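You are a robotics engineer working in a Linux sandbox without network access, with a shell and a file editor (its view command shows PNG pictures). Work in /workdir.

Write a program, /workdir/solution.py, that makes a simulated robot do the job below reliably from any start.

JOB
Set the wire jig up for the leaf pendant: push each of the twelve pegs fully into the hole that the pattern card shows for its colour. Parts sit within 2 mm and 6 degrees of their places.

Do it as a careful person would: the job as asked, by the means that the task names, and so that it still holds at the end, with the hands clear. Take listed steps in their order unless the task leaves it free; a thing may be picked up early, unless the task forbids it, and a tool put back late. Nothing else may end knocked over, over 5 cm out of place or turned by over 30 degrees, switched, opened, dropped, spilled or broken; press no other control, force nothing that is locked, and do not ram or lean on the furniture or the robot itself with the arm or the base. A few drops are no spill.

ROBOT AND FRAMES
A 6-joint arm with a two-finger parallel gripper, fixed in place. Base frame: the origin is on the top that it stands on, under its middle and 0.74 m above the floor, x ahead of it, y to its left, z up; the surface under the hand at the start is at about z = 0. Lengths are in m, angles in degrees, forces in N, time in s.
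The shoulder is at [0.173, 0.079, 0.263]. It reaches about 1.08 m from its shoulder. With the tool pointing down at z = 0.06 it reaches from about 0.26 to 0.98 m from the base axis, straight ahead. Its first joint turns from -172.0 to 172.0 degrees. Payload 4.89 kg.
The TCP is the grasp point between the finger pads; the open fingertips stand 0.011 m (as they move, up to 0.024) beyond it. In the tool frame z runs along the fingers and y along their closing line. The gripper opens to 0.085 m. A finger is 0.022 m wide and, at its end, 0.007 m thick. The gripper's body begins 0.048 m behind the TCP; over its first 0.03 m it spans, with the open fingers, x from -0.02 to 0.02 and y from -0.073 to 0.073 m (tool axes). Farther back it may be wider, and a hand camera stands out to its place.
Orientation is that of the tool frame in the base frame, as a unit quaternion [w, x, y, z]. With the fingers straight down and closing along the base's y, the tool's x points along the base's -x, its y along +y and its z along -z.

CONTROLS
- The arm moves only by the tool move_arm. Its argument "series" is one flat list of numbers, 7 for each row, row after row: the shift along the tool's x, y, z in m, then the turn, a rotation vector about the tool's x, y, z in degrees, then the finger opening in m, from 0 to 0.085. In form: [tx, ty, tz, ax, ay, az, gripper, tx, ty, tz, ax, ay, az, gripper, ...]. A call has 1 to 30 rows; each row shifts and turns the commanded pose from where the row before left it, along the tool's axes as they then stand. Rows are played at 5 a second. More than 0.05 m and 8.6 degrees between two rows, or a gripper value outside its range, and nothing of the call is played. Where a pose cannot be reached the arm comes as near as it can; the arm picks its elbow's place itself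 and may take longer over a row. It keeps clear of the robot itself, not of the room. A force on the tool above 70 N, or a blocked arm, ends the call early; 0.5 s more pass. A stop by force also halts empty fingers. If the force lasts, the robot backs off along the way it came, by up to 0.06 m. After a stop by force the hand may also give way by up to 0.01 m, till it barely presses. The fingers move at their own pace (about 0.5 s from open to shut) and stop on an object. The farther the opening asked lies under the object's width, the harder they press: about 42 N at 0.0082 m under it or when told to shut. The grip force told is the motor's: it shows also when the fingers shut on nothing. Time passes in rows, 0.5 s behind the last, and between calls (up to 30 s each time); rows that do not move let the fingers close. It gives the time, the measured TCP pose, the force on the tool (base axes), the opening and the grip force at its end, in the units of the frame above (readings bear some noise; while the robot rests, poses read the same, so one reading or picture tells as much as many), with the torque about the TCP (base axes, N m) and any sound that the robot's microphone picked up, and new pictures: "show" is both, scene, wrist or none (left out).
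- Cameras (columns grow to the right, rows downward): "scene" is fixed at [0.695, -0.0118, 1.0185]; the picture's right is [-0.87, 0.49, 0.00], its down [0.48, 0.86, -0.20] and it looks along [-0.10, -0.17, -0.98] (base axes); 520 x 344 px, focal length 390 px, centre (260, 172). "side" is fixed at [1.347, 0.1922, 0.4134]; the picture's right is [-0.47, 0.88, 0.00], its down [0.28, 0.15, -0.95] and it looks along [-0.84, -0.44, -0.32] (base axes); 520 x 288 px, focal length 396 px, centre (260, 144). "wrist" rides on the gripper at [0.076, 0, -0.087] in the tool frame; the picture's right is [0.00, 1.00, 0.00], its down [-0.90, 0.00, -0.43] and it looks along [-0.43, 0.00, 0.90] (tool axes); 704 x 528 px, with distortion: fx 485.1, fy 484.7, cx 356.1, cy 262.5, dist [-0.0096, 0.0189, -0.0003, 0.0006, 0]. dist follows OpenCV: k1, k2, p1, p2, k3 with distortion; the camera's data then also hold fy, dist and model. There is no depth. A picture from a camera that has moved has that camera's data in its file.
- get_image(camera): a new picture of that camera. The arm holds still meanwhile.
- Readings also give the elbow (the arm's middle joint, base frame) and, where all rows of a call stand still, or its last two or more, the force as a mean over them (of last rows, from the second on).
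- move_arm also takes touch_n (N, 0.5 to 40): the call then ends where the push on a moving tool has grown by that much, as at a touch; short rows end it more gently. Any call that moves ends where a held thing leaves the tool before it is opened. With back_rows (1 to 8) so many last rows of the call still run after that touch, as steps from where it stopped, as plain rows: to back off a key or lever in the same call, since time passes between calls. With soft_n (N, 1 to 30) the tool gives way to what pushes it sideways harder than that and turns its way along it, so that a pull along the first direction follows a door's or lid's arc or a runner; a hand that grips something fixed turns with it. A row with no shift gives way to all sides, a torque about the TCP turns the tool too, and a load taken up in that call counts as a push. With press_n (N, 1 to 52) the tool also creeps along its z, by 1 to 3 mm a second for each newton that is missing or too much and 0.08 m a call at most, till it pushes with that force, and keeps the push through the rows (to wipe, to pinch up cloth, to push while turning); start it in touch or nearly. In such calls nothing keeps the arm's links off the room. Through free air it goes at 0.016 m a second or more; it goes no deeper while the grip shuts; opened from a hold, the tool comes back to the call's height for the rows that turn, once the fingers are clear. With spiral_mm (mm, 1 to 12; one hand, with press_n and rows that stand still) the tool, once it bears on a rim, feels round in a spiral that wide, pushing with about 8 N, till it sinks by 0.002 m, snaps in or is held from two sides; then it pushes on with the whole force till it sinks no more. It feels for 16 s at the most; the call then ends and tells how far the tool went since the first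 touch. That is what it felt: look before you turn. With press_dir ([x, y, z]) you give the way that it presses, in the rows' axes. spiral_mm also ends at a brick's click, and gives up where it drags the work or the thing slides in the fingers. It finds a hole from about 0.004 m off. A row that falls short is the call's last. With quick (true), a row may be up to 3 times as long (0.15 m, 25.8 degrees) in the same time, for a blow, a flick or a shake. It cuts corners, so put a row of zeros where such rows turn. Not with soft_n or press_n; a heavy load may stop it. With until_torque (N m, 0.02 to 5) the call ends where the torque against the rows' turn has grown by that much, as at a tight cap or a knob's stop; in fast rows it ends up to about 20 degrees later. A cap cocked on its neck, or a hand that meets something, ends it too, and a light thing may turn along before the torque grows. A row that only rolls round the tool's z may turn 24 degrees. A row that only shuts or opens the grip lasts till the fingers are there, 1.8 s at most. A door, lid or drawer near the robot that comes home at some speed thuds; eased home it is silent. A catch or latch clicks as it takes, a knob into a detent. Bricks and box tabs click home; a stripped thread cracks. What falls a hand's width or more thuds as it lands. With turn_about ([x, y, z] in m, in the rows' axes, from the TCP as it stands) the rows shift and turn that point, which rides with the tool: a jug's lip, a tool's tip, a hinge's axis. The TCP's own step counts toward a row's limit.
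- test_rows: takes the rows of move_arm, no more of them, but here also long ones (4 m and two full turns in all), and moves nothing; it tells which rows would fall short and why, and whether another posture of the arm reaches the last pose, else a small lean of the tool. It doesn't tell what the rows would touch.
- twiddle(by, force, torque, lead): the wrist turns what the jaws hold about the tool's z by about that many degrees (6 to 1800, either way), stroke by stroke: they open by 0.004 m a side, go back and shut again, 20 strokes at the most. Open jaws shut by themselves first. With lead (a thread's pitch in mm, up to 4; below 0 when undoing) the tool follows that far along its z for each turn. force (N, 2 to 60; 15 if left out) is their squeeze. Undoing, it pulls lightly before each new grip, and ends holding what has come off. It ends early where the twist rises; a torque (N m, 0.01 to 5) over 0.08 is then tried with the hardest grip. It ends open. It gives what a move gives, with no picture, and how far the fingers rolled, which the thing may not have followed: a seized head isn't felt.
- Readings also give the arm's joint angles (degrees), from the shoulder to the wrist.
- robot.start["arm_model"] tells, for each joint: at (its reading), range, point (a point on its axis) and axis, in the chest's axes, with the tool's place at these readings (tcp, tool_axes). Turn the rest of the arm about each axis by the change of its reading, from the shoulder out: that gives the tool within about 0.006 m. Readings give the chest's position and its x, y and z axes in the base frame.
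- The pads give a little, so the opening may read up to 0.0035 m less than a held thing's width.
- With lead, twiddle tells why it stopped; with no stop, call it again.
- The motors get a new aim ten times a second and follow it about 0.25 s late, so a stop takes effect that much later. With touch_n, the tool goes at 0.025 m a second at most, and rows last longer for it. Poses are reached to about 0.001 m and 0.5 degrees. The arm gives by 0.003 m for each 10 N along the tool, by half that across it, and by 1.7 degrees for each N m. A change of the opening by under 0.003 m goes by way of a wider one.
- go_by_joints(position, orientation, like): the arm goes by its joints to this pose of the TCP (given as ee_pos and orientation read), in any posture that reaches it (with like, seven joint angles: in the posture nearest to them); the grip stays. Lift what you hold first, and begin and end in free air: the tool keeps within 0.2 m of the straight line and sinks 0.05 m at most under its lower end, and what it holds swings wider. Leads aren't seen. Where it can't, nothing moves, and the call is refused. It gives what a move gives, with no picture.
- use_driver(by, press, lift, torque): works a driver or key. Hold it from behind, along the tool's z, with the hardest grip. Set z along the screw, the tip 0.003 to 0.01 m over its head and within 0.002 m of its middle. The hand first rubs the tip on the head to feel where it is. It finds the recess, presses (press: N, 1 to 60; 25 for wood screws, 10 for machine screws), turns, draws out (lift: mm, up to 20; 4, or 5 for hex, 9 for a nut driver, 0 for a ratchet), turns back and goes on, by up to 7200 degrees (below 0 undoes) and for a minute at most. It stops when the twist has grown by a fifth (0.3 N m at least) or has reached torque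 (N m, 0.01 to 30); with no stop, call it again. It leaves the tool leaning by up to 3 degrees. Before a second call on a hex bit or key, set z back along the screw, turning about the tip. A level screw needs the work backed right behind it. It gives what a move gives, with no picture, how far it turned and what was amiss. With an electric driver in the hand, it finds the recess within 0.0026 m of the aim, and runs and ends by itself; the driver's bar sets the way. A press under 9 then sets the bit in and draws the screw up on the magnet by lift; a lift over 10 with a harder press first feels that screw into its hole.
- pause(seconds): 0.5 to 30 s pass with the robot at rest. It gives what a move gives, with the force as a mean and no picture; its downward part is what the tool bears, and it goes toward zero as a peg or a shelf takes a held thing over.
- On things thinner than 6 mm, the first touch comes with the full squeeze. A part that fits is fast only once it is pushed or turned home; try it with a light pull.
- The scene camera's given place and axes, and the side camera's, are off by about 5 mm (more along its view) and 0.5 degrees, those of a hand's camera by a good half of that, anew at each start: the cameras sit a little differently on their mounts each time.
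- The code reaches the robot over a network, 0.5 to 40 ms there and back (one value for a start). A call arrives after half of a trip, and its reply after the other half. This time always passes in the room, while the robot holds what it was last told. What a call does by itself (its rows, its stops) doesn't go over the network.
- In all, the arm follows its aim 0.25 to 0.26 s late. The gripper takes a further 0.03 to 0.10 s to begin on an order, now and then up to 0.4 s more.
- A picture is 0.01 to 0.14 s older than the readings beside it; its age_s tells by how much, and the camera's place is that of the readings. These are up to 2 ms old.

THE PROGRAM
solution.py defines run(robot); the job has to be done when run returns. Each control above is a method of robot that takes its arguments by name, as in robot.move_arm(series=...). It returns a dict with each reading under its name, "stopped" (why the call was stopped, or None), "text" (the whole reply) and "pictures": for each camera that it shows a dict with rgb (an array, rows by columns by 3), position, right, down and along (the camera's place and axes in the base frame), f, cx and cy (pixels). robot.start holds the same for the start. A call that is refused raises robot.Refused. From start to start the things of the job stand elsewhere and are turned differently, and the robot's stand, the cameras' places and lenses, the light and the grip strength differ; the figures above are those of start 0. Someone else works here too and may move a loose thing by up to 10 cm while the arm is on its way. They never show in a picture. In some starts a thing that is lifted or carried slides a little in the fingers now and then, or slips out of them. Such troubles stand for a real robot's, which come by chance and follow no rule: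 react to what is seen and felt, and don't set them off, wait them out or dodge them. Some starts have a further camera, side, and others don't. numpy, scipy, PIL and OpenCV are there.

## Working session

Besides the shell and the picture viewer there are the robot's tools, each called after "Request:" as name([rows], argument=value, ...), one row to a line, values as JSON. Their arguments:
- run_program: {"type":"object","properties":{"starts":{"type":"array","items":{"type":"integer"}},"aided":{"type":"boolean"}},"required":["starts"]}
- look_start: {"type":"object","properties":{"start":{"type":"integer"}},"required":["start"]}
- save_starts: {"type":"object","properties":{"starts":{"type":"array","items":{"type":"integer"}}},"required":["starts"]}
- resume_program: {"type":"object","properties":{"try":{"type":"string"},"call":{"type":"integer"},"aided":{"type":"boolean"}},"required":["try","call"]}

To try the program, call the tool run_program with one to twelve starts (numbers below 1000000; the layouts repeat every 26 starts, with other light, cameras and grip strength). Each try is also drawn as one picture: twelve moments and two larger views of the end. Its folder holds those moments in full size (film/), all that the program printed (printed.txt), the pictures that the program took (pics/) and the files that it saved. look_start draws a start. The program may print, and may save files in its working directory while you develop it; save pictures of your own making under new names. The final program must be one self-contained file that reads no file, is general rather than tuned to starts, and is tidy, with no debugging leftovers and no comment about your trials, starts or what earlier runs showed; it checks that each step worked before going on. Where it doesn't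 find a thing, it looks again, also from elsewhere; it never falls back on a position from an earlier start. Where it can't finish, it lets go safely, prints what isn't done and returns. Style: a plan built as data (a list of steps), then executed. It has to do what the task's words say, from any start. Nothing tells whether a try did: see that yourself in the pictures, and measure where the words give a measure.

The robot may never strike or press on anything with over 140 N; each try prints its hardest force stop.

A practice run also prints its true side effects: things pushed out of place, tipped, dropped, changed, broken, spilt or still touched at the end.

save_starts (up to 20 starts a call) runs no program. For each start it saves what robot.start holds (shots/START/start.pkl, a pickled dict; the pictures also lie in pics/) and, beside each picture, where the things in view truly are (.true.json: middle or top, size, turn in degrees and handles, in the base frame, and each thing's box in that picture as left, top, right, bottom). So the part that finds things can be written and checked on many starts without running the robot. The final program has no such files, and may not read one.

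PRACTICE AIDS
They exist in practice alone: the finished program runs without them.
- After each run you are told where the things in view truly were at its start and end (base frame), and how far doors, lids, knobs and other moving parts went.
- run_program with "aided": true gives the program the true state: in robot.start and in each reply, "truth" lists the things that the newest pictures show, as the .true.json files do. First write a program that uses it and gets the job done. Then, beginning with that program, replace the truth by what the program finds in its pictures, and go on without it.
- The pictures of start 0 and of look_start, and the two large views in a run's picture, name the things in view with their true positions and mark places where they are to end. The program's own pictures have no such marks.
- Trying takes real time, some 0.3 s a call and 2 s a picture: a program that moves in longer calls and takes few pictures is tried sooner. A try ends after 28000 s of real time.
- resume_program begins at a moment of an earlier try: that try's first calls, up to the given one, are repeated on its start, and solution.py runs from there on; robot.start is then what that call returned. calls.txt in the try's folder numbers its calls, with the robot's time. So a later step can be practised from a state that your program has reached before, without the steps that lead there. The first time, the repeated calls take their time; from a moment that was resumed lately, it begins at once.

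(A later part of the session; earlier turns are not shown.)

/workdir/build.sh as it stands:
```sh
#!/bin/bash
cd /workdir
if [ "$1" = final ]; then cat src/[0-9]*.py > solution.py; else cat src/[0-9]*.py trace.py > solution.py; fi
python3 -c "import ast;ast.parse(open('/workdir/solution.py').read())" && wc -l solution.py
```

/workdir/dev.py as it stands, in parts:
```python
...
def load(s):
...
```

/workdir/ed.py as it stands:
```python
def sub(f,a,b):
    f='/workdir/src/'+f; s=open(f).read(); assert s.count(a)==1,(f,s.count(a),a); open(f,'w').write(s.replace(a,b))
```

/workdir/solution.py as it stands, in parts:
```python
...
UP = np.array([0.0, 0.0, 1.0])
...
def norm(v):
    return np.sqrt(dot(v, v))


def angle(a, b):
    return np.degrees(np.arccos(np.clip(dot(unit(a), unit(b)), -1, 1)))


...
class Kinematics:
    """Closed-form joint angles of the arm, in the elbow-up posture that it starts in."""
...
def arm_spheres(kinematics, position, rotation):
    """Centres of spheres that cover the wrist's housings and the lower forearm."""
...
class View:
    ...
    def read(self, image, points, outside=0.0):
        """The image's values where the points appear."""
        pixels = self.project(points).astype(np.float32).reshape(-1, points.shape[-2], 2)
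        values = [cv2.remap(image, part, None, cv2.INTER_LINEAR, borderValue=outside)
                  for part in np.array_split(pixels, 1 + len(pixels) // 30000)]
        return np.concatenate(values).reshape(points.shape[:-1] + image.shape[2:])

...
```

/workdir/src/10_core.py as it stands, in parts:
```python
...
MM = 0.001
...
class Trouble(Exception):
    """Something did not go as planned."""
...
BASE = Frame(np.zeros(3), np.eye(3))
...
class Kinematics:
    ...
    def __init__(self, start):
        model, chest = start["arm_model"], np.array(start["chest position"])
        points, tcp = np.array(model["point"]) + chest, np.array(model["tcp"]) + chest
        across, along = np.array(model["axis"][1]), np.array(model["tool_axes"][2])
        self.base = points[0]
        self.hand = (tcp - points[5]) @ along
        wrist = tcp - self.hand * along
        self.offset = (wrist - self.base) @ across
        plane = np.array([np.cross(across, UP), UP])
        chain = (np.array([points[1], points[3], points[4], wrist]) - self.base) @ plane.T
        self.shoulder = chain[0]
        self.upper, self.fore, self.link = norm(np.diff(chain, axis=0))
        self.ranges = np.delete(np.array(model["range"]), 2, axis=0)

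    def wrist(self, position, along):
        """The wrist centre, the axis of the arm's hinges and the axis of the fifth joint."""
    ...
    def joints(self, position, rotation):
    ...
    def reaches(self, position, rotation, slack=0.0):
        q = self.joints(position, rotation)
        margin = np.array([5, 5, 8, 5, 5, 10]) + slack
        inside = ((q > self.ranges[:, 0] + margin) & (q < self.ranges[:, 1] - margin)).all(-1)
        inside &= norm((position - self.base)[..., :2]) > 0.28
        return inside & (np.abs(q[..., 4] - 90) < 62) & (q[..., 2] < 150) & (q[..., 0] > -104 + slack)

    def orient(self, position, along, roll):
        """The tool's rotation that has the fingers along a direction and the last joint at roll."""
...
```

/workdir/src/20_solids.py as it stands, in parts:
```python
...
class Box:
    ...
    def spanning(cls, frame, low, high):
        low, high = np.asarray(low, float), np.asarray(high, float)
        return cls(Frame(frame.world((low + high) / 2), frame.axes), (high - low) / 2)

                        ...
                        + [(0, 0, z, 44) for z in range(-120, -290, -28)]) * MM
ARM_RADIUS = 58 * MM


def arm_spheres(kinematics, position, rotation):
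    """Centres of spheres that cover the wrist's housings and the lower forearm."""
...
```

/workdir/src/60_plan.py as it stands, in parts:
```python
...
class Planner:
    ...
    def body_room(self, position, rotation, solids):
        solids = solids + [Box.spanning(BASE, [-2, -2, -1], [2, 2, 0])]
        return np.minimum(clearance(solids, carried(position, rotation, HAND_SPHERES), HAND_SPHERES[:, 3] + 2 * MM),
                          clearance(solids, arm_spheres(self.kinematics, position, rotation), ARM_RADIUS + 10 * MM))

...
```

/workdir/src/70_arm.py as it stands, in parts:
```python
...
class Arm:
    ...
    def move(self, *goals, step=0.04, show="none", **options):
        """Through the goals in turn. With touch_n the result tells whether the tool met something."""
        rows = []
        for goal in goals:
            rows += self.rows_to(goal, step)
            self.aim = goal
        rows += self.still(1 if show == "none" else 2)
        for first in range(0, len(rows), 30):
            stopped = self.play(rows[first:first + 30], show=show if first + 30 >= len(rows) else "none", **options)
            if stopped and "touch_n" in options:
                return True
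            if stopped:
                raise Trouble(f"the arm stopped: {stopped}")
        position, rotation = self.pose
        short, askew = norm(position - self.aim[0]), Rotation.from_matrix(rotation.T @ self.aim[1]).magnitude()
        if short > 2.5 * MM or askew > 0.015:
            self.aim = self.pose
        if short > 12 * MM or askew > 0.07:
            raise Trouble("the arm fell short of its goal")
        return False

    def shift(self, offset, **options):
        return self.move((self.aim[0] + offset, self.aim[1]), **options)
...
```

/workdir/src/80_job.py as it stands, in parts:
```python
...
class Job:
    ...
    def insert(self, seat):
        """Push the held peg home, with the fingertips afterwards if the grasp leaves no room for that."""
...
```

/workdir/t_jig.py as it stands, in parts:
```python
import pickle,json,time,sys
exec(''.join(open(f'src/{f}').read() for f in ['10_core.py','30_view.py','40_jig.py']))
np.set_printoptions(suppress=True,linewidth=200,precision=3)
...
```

Request:
run_program(starts=[0], aided=true)

```text
start 0: the program ran to its end; ended at 8 s after 350 calls; force stops 0; side effects: none; picture: runs/017_start0/film.png
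truly, at the start (base frame, m): green jig peg middle [0.706, -0.387, 0.015], turned -1.0 degrees; blue jig peg middle [0.536, -0.382, 0.016], turned -160.0 degrees; blue jig peg middle [0.881, -0.202, 0.016], turned -94.0 degrees; red jig peg middle [0.911, -0.271, 0.016], turned -176.0 degrees; red jig peg middle [0.626, -0.389, 0.016], turned 138.0 degrees; red jig peg middle [0.348, -0.173, 0.016], turned 35.0 degrees; red jig peg middle [0.679, -0.128, 0.016], turned 138.0 degrees; yellow jig peg middle [0.534, -0.122, 0.016], turned -15.0 degrees; yellow jig peg middle [0.899, -0.371, 0.016], turned -98.0 degrees; yellow jig peg middle [0.302, -0.262, 0.016], turned 64.0 degrees; yellow jig peg middle [0.339, -0.233, 0.016], turned -37.0 degrees; pattern card middle [0.61, -0.524, 0.133], turned 180.0 degrees; peg holder middle [0.415, -0.255, 0.011], turned -180.0 degrees; green wire reel middle [0.21, -0.36, 0.015], turned -160.0 degrees; blue wire reel middle [0.21, -0.27, 0.015], turned 180.0 degrees; red wire reel middle [0.21, -0.18, 0.015], turned -140.0 degrees
truly, at the end (base frame, m): green jig peg middle [0.706, -0.387, 0.015], turned -1.0 degrees; blue jig peg middle [0.536, -0.382, 0.016], turned -160.0 degrees; blue jig peg middle [0.881, -0.202, 0.016], turned -94.0 degrees; red jig peg middle [0.911, -0.271, 0.016], turned -176.0 degrees; red jig peg middle [0.626, -0.389, 0.016], turned 138.0 degrees; red jig peg middle [0.348, -0.173, 0.016], turned 35.0 degrees; red jig peg middle [0.679, -0.128, 0.016], turned 138.0 degrees; yellow jig peg middle [0.534, -0.122, 0.016], turned -15.0 degrees; yellow jig peg middle [0.899, -0.371, 0.016], turned -98.0 degrees; yellow jig peg middle [0.302, -0.262, 0.016], turned 64.0 degrees; yellow jig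 peg middle [0.339, -0.233, 0.016], turned -37.0 degrees; pattern card middle [0.61, -0.524, 0.133], turned 180.0 degrees; peg holder middle [0.415, -0.255, 0.011], turned -180.0 degrees; green wire reel middle [0.21, -0.36, 0.015], turned -160.0 degrees; blue wire reel middle [0.21, -0.27, 0.015], turned 180.0 degrees; red wire reel middle [0.21, -0.18, 0.015], turned -140.0 degrees
0.056, 0.056, 0.03], 'yaw': -140.0, 'tilt': 0, 'foot_top_z': [0.0, 0.03]}], 'pictures': {}}
{'stopped': None, 'text': 'every row is in reach', 'every row is in reach': '', 'truth': [{'name': 'green jig peg', 'centre': [0.706, -0.387, 0.015], 'size': [0.03, 0.03, 0.031], 'yaw': -1.0, 'tilt': 91, 'foot_top_z': [-0.006, 0.035]}, {'name': 'blue jig peg', 'centre': [0.536, -0.382, 0.016], 'size': [0.022, 0.022, 0.031], 'yaw': -160.0, 'tilt': 0, 'foot_top_z': [0.0, 0.031]}, {'name': 'blue jig peg', 'centre': [0.881, -0.202, 0.016], 'size': [0.022, 0.022, 0.031], 'yaw': -94.0, 'tilt': 0, 'foot_top_z': [0.0, 0.031]}, {'name': 'red jig peg', 'centre': [0.911, -0.271, 0.016], 'size': [0.016, 0.016, 0.031], 'yaw': -176.0, 'tilt': 0, 'foot_top_z': [0.0, 0.031]}, {'name': 'red jig peg', 'centre': [0.626, -0.389, 0.016], 'size': [0.016, 0.016, 0.031], 'yaw': 138.0, 'tilt': 0, 'foot_top_z': [0.0, 0.031]}, {'name': 'red jig peg', 'centre': [0.348, -0.173, 0.016], 'size': [0.016, 0.016, 0.031], 'yaw': 35.0, 'tilt': 0, 'foot_top_z': [0.0, 0.031]}, {'name': 'red jig peg', 'centre': [0.679, -0.128, 0.016], 'size': [0.016, 0.016, 0.031], 'yaw': 138.0, 'tilt': 0, 'foot_top_z': [0.0, 0.031]}, {'name': 'yellow jig peg', 'centre': [0.534, -0.122, 0.016], 'size': [0.012, 0.012, 0.031], 'yaw': -15.0, 'tilt': 0, 'foot_top_z': [0.0, 0.031]}, {'name': 'yellow jig peg', 'centre': [0.899, -0.371, 0.016], 'size': [0.012, 0.012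, 0.031], 'yaw': -98.0, 'tilt': 0, 'foot_top_z': [0.0, 0.031]}, {'name': 'yellow jig peg', 'centre': [0.302, -0.262, 0.016], 'size': [0.012, 0.012, 0.031], 'yaw': 64.0, 'tilt': 0, 'foot_top_z': [0.0, 0.031]}, {'name': 'yellow jig peg', 'centre': [0.339, -0.233, 0.016], 'size': [0.012, 0.012, 0.031], 'yaw': -37.0, 'tilt': 0, 'foot_top_z': [0.0, 0.031]}, {'name': 'pattern card', 'centre': [0.61, -0.524, 0.133], 'size': [0.42, 0.193, 0.265], 'yaw': 180.0, 'tilt': 0, 'foot_top_z': [0.0, 0.265]}, {'name': 'peg holder', 'centre': [0.415, -0.255, 0.011], 'size': [0.09, 0.15, 0.022], 'yaw': -180.0, 'tilt': 0, 'foot_top_z': [0.0, 0.022]}, {'name': 'green wire reel', 'centre': [0.21, -0.36, 0.015], 'size': [0.056, 0.056, 0.03], 'yaw': -160.0, 'tilt': 0, 'foot_top_z': [0.0, 0.03]}, {'name': 'blue wire reel', 'centre': [0.21, -0.27, 0.015], 'size': [0.056, 0.056, 0.03], 'yaw': 180.0, 'tilt': 0, 'foot_top_z': [0.0, 0.03]}, {'name': 'red wire reel', 'centre': [0.21, -0.18, 0.015], 'size': [0.056, 0.056, 0.03], 'yaw': -140.0, 'tilt': 0, 'foot_top_z': [0.0, 0.03]}], 'pictures': {}}
```

```bash
cd /workdir && ./build.sh && python3 - <<'E'
import pickle,numpy as np,re
exec(open('solution.py').read())
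out,st=pickle.load(open('runs/017_start0/tr.pkl','rb'));k=Kinematics(st)
ok=[o for o in out if o[3].startswith('every')];print(len(ok),len(out))
for p,R,q,t in out:
    if not t.startswith('every'):
        s=arm_spheres(k,p,R)
        print(round(norm(p[:2]),2),round(angle(R[:,2],-UP)),q.round(),'minr',norm(s[:,:2]).min().round(3),re.sub(r'would fall short: |; short by|the arm would|another posture of the arm reaches the last pose','',t)[:110])
print(sorted([(round(o[2][2]),round(o[2][3]),norm(arm_spheres(k,o[0],o[1])[:,:2]).min().round(2)) for o in ok])[-25:])
E
```

```text
1726 solution.py
331 350
0.39 40 [ 82.  31. 133. 150. 128.  49.] minr 0.297 row 5, 6, 7, 8, 9, 10, 11 (row 5:  meet the robot's body 0.06 m and 3.0 degrees; )
0.35 56 [ 56.  33. 143. 154. 143.  78.] minr 0.286 row 6, 7, 8, 9, 10, 11 (row 6:  meet the robot's body 0.06 m and 6.0 degrees; )
0.6 50 [ 55.  50. 132. 227.  65. 157.] minr 0.342 row 7, 8, 9, 10, 11 (row 7:  meet the robot's body 0.027 m and 2.0 degrees; )
0.34 40 [ 75.  28. 123. 114. 105.  78.] minr 0.333 row 6, 7, 8, 9, 10, 11 (row 6:  meet the robot's body 0.076 m and 14.0 degrees; )
0.38 0 [ 63.  17. 145. 161.  90.  78.] minr 0.229 row 6, 7, 8, 9, 10, 11 (row 6:  meet the robot's body 0.073 m and 3.0 degrees; )
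0.46 50 [ 79.  45. 137. 205. 136. -29.] minr 0.285 row 5, 6, 7, 8, 9, 10, 11 (row 5:  meet the robot's body 0.05 m and 3.0 degrees; )
0.62 50 [ 65.  51. 125. 224. 105. 129.] minr 0.375 row 6, 7, 8, 9, 10, 11 (row 6:  meet the robot's body 0.069 m and 4.0 degrees; )
0.31 56 [ 91.  36. 141. 147. 140.   7.] minr 0.265 row 4, 5, 6, 7, 8, 9, 10, 11 (row 4:  meet the robot's body 0.007 m and 1.0 degrees; )
0.5 20 [  70.   30.  138.  188.   90. -153.] minr 0.287 row 5, 6, 7, 8, 9, 10, 11 (row 5:  meet the robot's body 0.013 m and 3.0 degrees; )
0.39 0 [ 63.  22. 143. 165.  90. 126.] minr 0.249 row 7, 8, 9, 10, 11 (row 7:  meet the robot's body 0.048 m and 3.0 degrees; )
0.6 56 [ 65.  59. 126. 239. 109.  57.] minr 0.354 row 5, 6, 7, 8, 9, 10, 11 (row 5:  meet the robot's body 0.01 m and 1.0 degrees; )
0.51 56 [ 65.  63. 141. 260.  87. -79.] minr 0.246 row 5, 6, 7, 8, 9, 10, 11 (row 5:  meet the robot's body 0.028 m and 2.0 degrees; )
0.51 56 [ 38.  63. 140. 256. 111. -14.] minr 0.274 row 6, 7, 8, 9, 10, 11 (row 6:  meet the robot's body 0.036 m and 5.0 degrees; )
0.4 56 [ 84.  39. 137. 169. 146. -73.] minr 0.288 row 5, 6, 7, 8, 9, 10, 11 (row 5:  meet the robot's body 0.074 m and 7.0 degrees; )
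0.38 20 [ 62.  20. 141. 156. 109. 146.] minr 0.255 row 7, 8, 9, 10, 11 (row 7:  meet the robot's body 0.04 m and 2.0 degrees; )
0.44 50 [ 75.  40. 110. 112. 125.  26.] minr 0.408 row 5, 6, 7, 8, 9, 10, 11 (row 5:  meet the robot's body 0.016 m and 3.0 degrees; )
0.41 20 [ 53.  29. 146. 184. 108. 114.] minr 0.268 row 7, 8, 9, 10, 11 (row 7:  meet the robot's body 0.078 m and 4.0 degrees; )
0.61 56 [ 77.  56. 122. 229. 117. -20.] minr 0.375 row 5, 6, 7, 8, 9, 10, 11 (row 5:  meet the robot's body 0.069 m and 7.0 degrees; )
0.51 50 [-62.  56. 138. 237. 118. -67.] minr 0.288 row 11 (row 11:  meet the robot's body 0.039 m and 0.0 degrees; no clear posture reaches the last pose from he
[(141, 153, np.float64(0.25)), (141, 159, np.float64(0.26)), (141, 160, np.float64(0.24)), (141, 160, np.float64(0.26)), (141, 160, np.float64(0.28)), (141, 161, np.float64(0.27)), (141, 195, np.float64(0.27)), (142, 160, np.float64(0.25)), (142, 168, np.float64(0.26)), (142, 184, np.float64(0.3)), (144, 161, np.float64(0.26)), (144, 166, np.float64(0.27)), (144, 216, np.float64(0.29)), (144, 219, np.float64(0.28)), (146, 164, np.float64(0.25)), (146, 165, np.float64(0.2)), (146, 167, np.float64(0.25)), (146, 216, np.float64(0.29)), (146, 222, np.float64(0.24)), (147, 168, np.float64(0.26)), (148, 151, np.float64(0.24)), (148, 193, np.float64(0.26)), (149, 166, np.float64(0.2)), (149, 168, np.float64(0.21)), (150, 165, np.float64(0.23))]
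```

```bash
cd /workdir && python3 - <<'E'
import pickle,numpy as np,re
exec(open('solution.py').read())
out,st=pickle.load(open('runs/017_start0/tr.pkl','rb'));k=Kinematics(st)
def show(p,R):
    s=arm_spheres(k,p,R);return ' '.join(f"({x[0]:.2f},{x[1]:.2f},{x[2]:.2f})" for x in s[[1,2,4,5,6]])
p,R,q,t=[o for o in out if o[3].startswith('would fall short: row 11')][0]
print('FAIL',show(p,R),t)
print('  hover',show(p+0.039*UP,R))
L=pickle.load(open('runs/015_start34/log.pkl','rb'));k2=Kinematics(L['start'])
R=Rotation.from_quat([0.779,-0.464,0.362,0.218]).as_matrix();p=np.array([0.2561,-0.5062,0.0668])
k,k0=k2,k;print('LIMIT34',show(p,R),k.base);k=k0
ok=[o for o in out if o[3].startswith('every')]
def sc(o):
    s=arm_spheres(k,o[0],o[1]);return (np.hypot(np.maximum(norm(s[:,:2])-0.2,0),np.maximum(s[:,2]-0.08,0))).min()
for o in sorted(ok,key=sc)[:12]: print(round(sc(o),3),o[2].round(),show(o[0],o[1]))
print(k.base,k.shoulder,k.upper,k.fore,k.link,k.offset,k.hand)
E
```

```text
FAIL (0.30,-0.17,0.12) (0.29,-0.15,0.11) (0.18,-0.23,0.12) (0.16,-0.24,0.12) (0.19,-0.25,0.20) would fall short: row 11 (row 11: the arm would meet the robot's body; short by 0.039 m and 0.0 degrees; no clear posture reaches the last pose from here; it does with the tool turned by [-10.0, 8.0, -8.0] degrees about the base axes)
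  hover (0.30,-0.17,0.16) (0.29,-0.15,0.15) (0.18,-0.23,0.16) (0.16,-0.24,0.16) (0.19,-0.24,0.24)
LIMIT34 (0.17,-0.27,0.15) (0.17,-0.26,0.14) (0.04,-0.26,0.15) (0.02,-0.26,0.15) (0.04,-0.27,0.23) [ 0.06   -0.0001  0.263 ]
0.108 [ -82.   44.  146.  222.  115. -128.] (0.22,-0.21,0.18) (0.22,-0.19,0.17) (0.09,-0.22,0.18) (0.07,-0.23,0.18) (0.09,-0.24,0.26)
0.11 [-56.  54. 138. 230.  55. -10.] (0.32,-0.14,0.13) (0.31,-0.13,0.12) (0.21,-0.22,0.13) (0.19,-0.23,0.13) (0.22,-0.23,0.21)
0.118 [ -82.   46.  140.  224.   78. -140.] (0.23,-0.24,0.17) (0.23,-0.23,0.16) (0.10,-0.26,0.17) (0.08,-0.26,0.17) (0.10,-0.27,0.25)
0.122 [-29.  48. 144. 216.  45.  68.] (0.33,0.00,0.16) (0.31,0.01,0.16) (0.27,-0.11,0.16) (0.26,-0.13,0.16) (0.28,-0.12,0.24)
0.129 [-49.  44. 144. 219. 116.   2.] (0.32,-0.09,0.18) (0.31,-0.08,0.17) (0.22,-0.18,0.18) (0.21,-0.19,0.18) (0.23,-0.19,0.26)
0.131 [ 12.  59. 135. 247.  69. -59.] (0.30,0.19,0.10) (0.28,0.19,0.08) (0.32,0.06,0.10) (0.33,0.04,0.10) (0.34,0.06,0.18)
0.136 [  1.  44. 146. 216. 121.  57.] (0.29,0.14,0.18) (0.27,0.14,0.17) (0.29,0.00,0.18) (0.29,-0.02,0.18) (0.30,0.00,0.26)
0.139 [  -3.   56.  135.  234.   49. -127.] (0.34,0.12,0.12) (0.33,0.12,0.10) (0.33,-0.02,0.12) (0.33,-0.04,0.12) (0.35,-0.02,0.20)
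0.145 [  0.  55. 135. 237. 111. -61.] (0.34,0.14,0.12) (0.32,0.14,0.11) (0.34,0.00,0.12) (0.34,-0.02,0.12) (0.35,0.00,0.20)
0.154 [ -1.  49. 138. 201. 145.   0.] (0.34,0.13,0.15) (0.32,0.13,0.15) (0.34,-0.00,0.15) (0.34,-0.02,0.15) (0.34,-0.00,0.23)
0.164 [-83.  35. 141. 195.  95.  65.] (0.23,-0.25,0.22) (0.23,-0.23,0.22) (0.09,-0.27,0.22) (0.08,-0.27,0.22) (0.09,-0.26,0.30)
0.167 [ -47.   59.  127.  242.   86. -110.] (0.38,-0.15,0.09) (0.37,-0.14,0.08) (0.28,-0.24,0.09) (0.27,-0.25,0.09) (0.29,-0.24,0.17)
[ 0.06   -0.0001  0.2629] [-0.  0.] 0.4250626156462863 0.3920394695952952 0.10001127645340792 0.13402158731713443 0.24201641999999998
```

View /workdir/runs/016_start34/film.png

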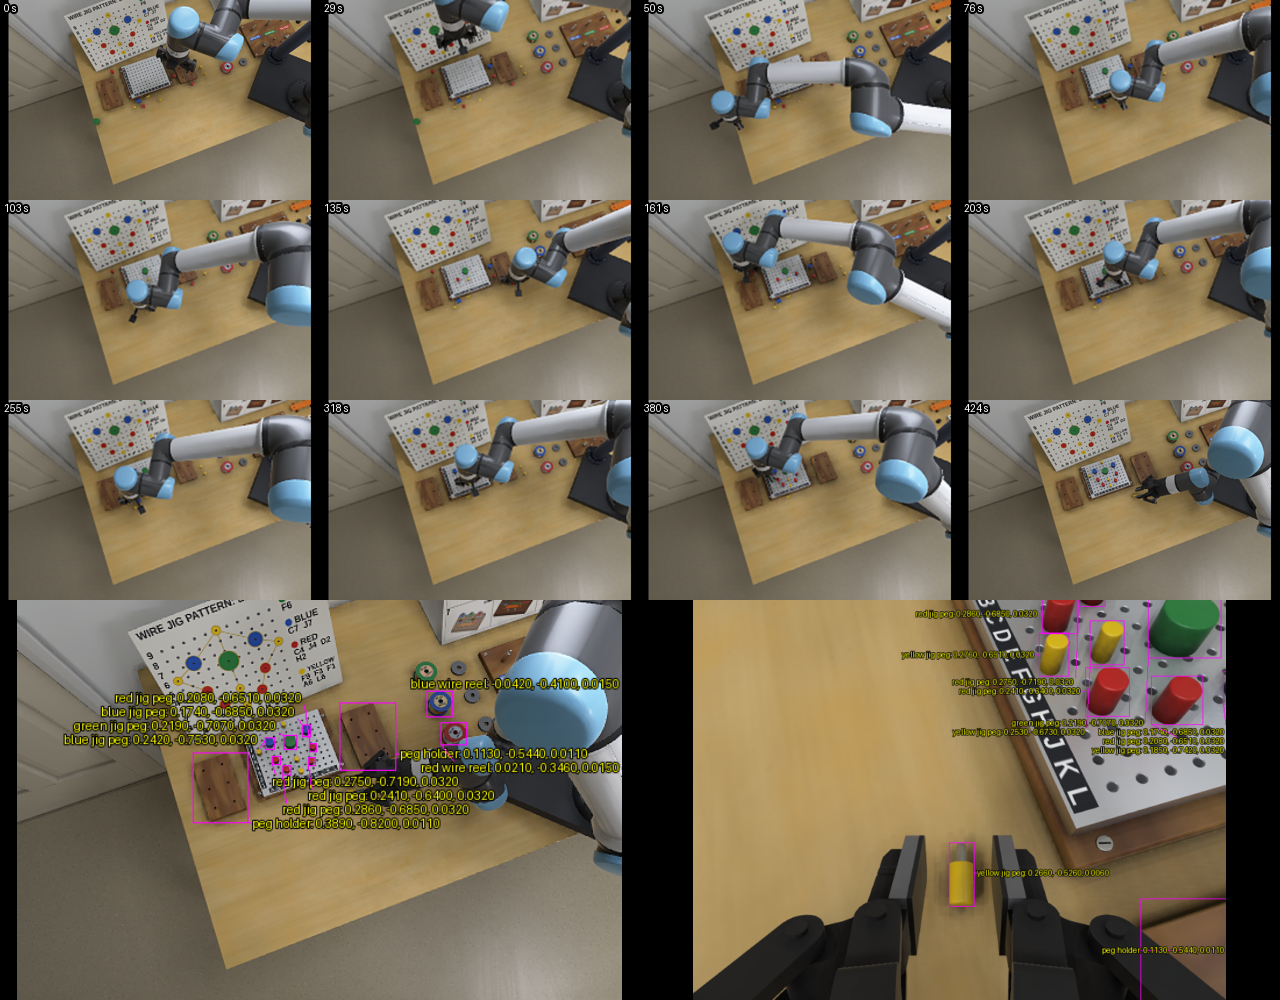

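```bash
cd /workdir && cat > /tmp/e3.py <<'E'
import sys; sys.path.insert(0,'/workdir')
from ed import sub
sub('10_core.py','''        self.ranges = np.delete(np.array(model["range"]), 2, axis=0)
''','''        self.ranges = np.delete(np.array(model["range"]), 2, axis=0)
        self.barred = []
''')
sub('10_core.py','''        inside &= norm((position - self.base)[..., :2]) > 0.28
''','''        inside &= norm((position - self.base)[..., :2]) > 0.28
        for posture in self.barred:
            inside &= np.abs(q - posture)[..., :5].max(-1) > 8
''')
sub('20_solids.py','''ARM_RADIUS = 58 * MM
''','''ARM_RADIUS = 58 * MM
TABLE_TOP = Box.spanning(BASE, [-2, -2, -1], [2, 2, 0])
PLINTH = Box.spanning(BASE, [-0.3, -0.21, 0], [0.16, 0.21, 0.12])
''')
sub('60_plan.py','''        solids = solids + [Box.spanning(BASE, [-2, -2, -1], [2, 2, 0])]
''','''        solids = solids + [TABLE_TOP, PLINTH]
''')
sub('70_arm.py','''        if short > 2.5 * MM or askew > 0.015:
            self.aim = self.pose
        if short > 12 * MM or askew > 0.07:
''','''        if short > 2.5 * MM or askew > 0.015:
            self.aim = self.pose
            if "out of reach" in self.reading["text"]:
                self.kinematics.barred.append(self.kinematics.joints(*goals[-1]))
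                raise Trouble("the arm cannot take up this posture")
        if short > 12 * MM or askew > 0.07:
''')
E
python3 /tmp/e3.py && ./build.sh && python3 - <<'E'
import pickle,glob,numpy as np
for f in sorted(glob.glob('/workdir/shots/*/start.pkl'))[:32]:
    s=pickle.load(open(f,'rb'));print(f.split('/')[-2],s['chest position'],np.round(s['arm_model']['point'][0],3),np.round(s['ee_pos'],2),end=' | ')
E
```

```text
1734 solution.py
0 [-0.0, -0.0001, 0.2629] [0.06 0.   0.  ] [ 0.48 -0.36  0.28] | 1 [-0.0, 0.0001, 0.2629] [0.06 0.   0.  ] [ 0.23 -0.4   0.26] | 10 [-0.0001, 0.0, 0.2631] [0.06 0.   0.  ] [ 0.42 -0.18  0.29] | 11 [-0.0, -0.0001, 0.2629] [0.06 0.   0.  ] [0.76 0.04 0.16] | 12 [-0.0, -0.0002, 0.2631] [0.06 0.   0.  ] [ 0.52 -0.21  0.32] | 13 [0.0, 0.0002, 0.2631] [0.06 0.   0.  ] [ 0.41 -0.47  0.29] | 14 [0.0002, -0.0001, 0.263] [0.06 0.   0.  ] [0.44 0.12 0.26] | 15 [-0.0, -0.0001, 0.2629] [0.06 0.   0.  ] [-0.07  0.5   0.25] | 16 [0.0001, -0.0, 0.2628] [0.06 0.   0.  ] [ 0.46 -0.22  0.33] | 17 [-0.0, -0.0, 0.2629] [0.06 0.   0.  ] [ 0.36 -0.37  0.31] | 18 [0.0, 0.0001, 0.2629] [0.06 0.   0.  ] [ 0.39 -0.2   0.35] | 19 [-0.0002, -0.0, 0.263] [0.06 0.   0.  ] [ 0.1  -0.59  0.31] | 2 [0.0001, 0.0002, 0.263] [0.06 0.   0.  ] [0.55 0.12 0.31] | 20 [-0.0001, -0.0001, 0.2629] [0.06 0.   0.  ] [ 0.38 -0.37  0.25] | 21 [0.0, -0.0001, 0.263] [0.06 0.   0.  ] [ 0.49 -0.38  0.33] | 22 [0.0001, -0.0, 0.2631] [0.06 0.   0.  ] [ 0.26 -0.55  0.35] | 23 [-0.0, -0.0, 0.263] [0.06 0.   0.  ] [ 0.38 -0.47  0.3 ] | 24 [0.0, -0.0001, 0.263] [0.06 0.   0.  ] [0.76 0.14 0.16] | 25 [-0.0001, -0.0001, 0.2632] [0.06 0.   0.  ] [0.47 0.21 0.25] | 26 [-0.0001, -0.0001, 0.263] [0.06 0.   0.  ] [ 0.41 -0.32  0.31] | 27 [0.0, 0.0002, 0.263] [0.06 0.   0.  ] [ 0.2  -0.5   0.25] |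 28 [0.0001, 0.0001, 0.2629] [0.06 0.   0.  ] [ 0.27 -0.43  0.34] | 29 [0.0, -0.0, 0.2628] [0.06 0.   0.  ] [ 0.38 -0.28  0.26] | 3 [-0.0001, 0.0001, 0.2631] [0.06 0.   0.  ] [ 0.13 -0.42  0.31] | 30 [0.0001, -0.0001, 0.2631] [0.06 0.   0.  ] [0.44 0.17 0.26] | 31 [-0.0001, 0.0, 0.2632] [0.06 0.   0.  ] [ 0.33 -0.31  0.27] | 4 [-0.0, -0.0001, 0.2629] [0.06 0.   0.  ] [0.28 0.48 0.29] | 5 [0.0001, 0.0, 0.2628] [0.06 0.   0.  ] [0.76 0.13 0.16] | 6 [-0.0, 0.0, 0.263] [0.06 0.   0.  ] [0.59 0.08 0.34] | 7 [0.0, 0.0, 0.263] [0.06 0.   0.  ] [ 0.45 -0.37  0.25] | 8 [-0.0, -0.0001, 0.2629] [0.06 0.   0.  ] [ 0.54 -0.27  0.25] | 9 [-0.0001, 0.0001, 0.2629] [0.06 0.   0.  ] [0.76 0.04 0.16] | 
```

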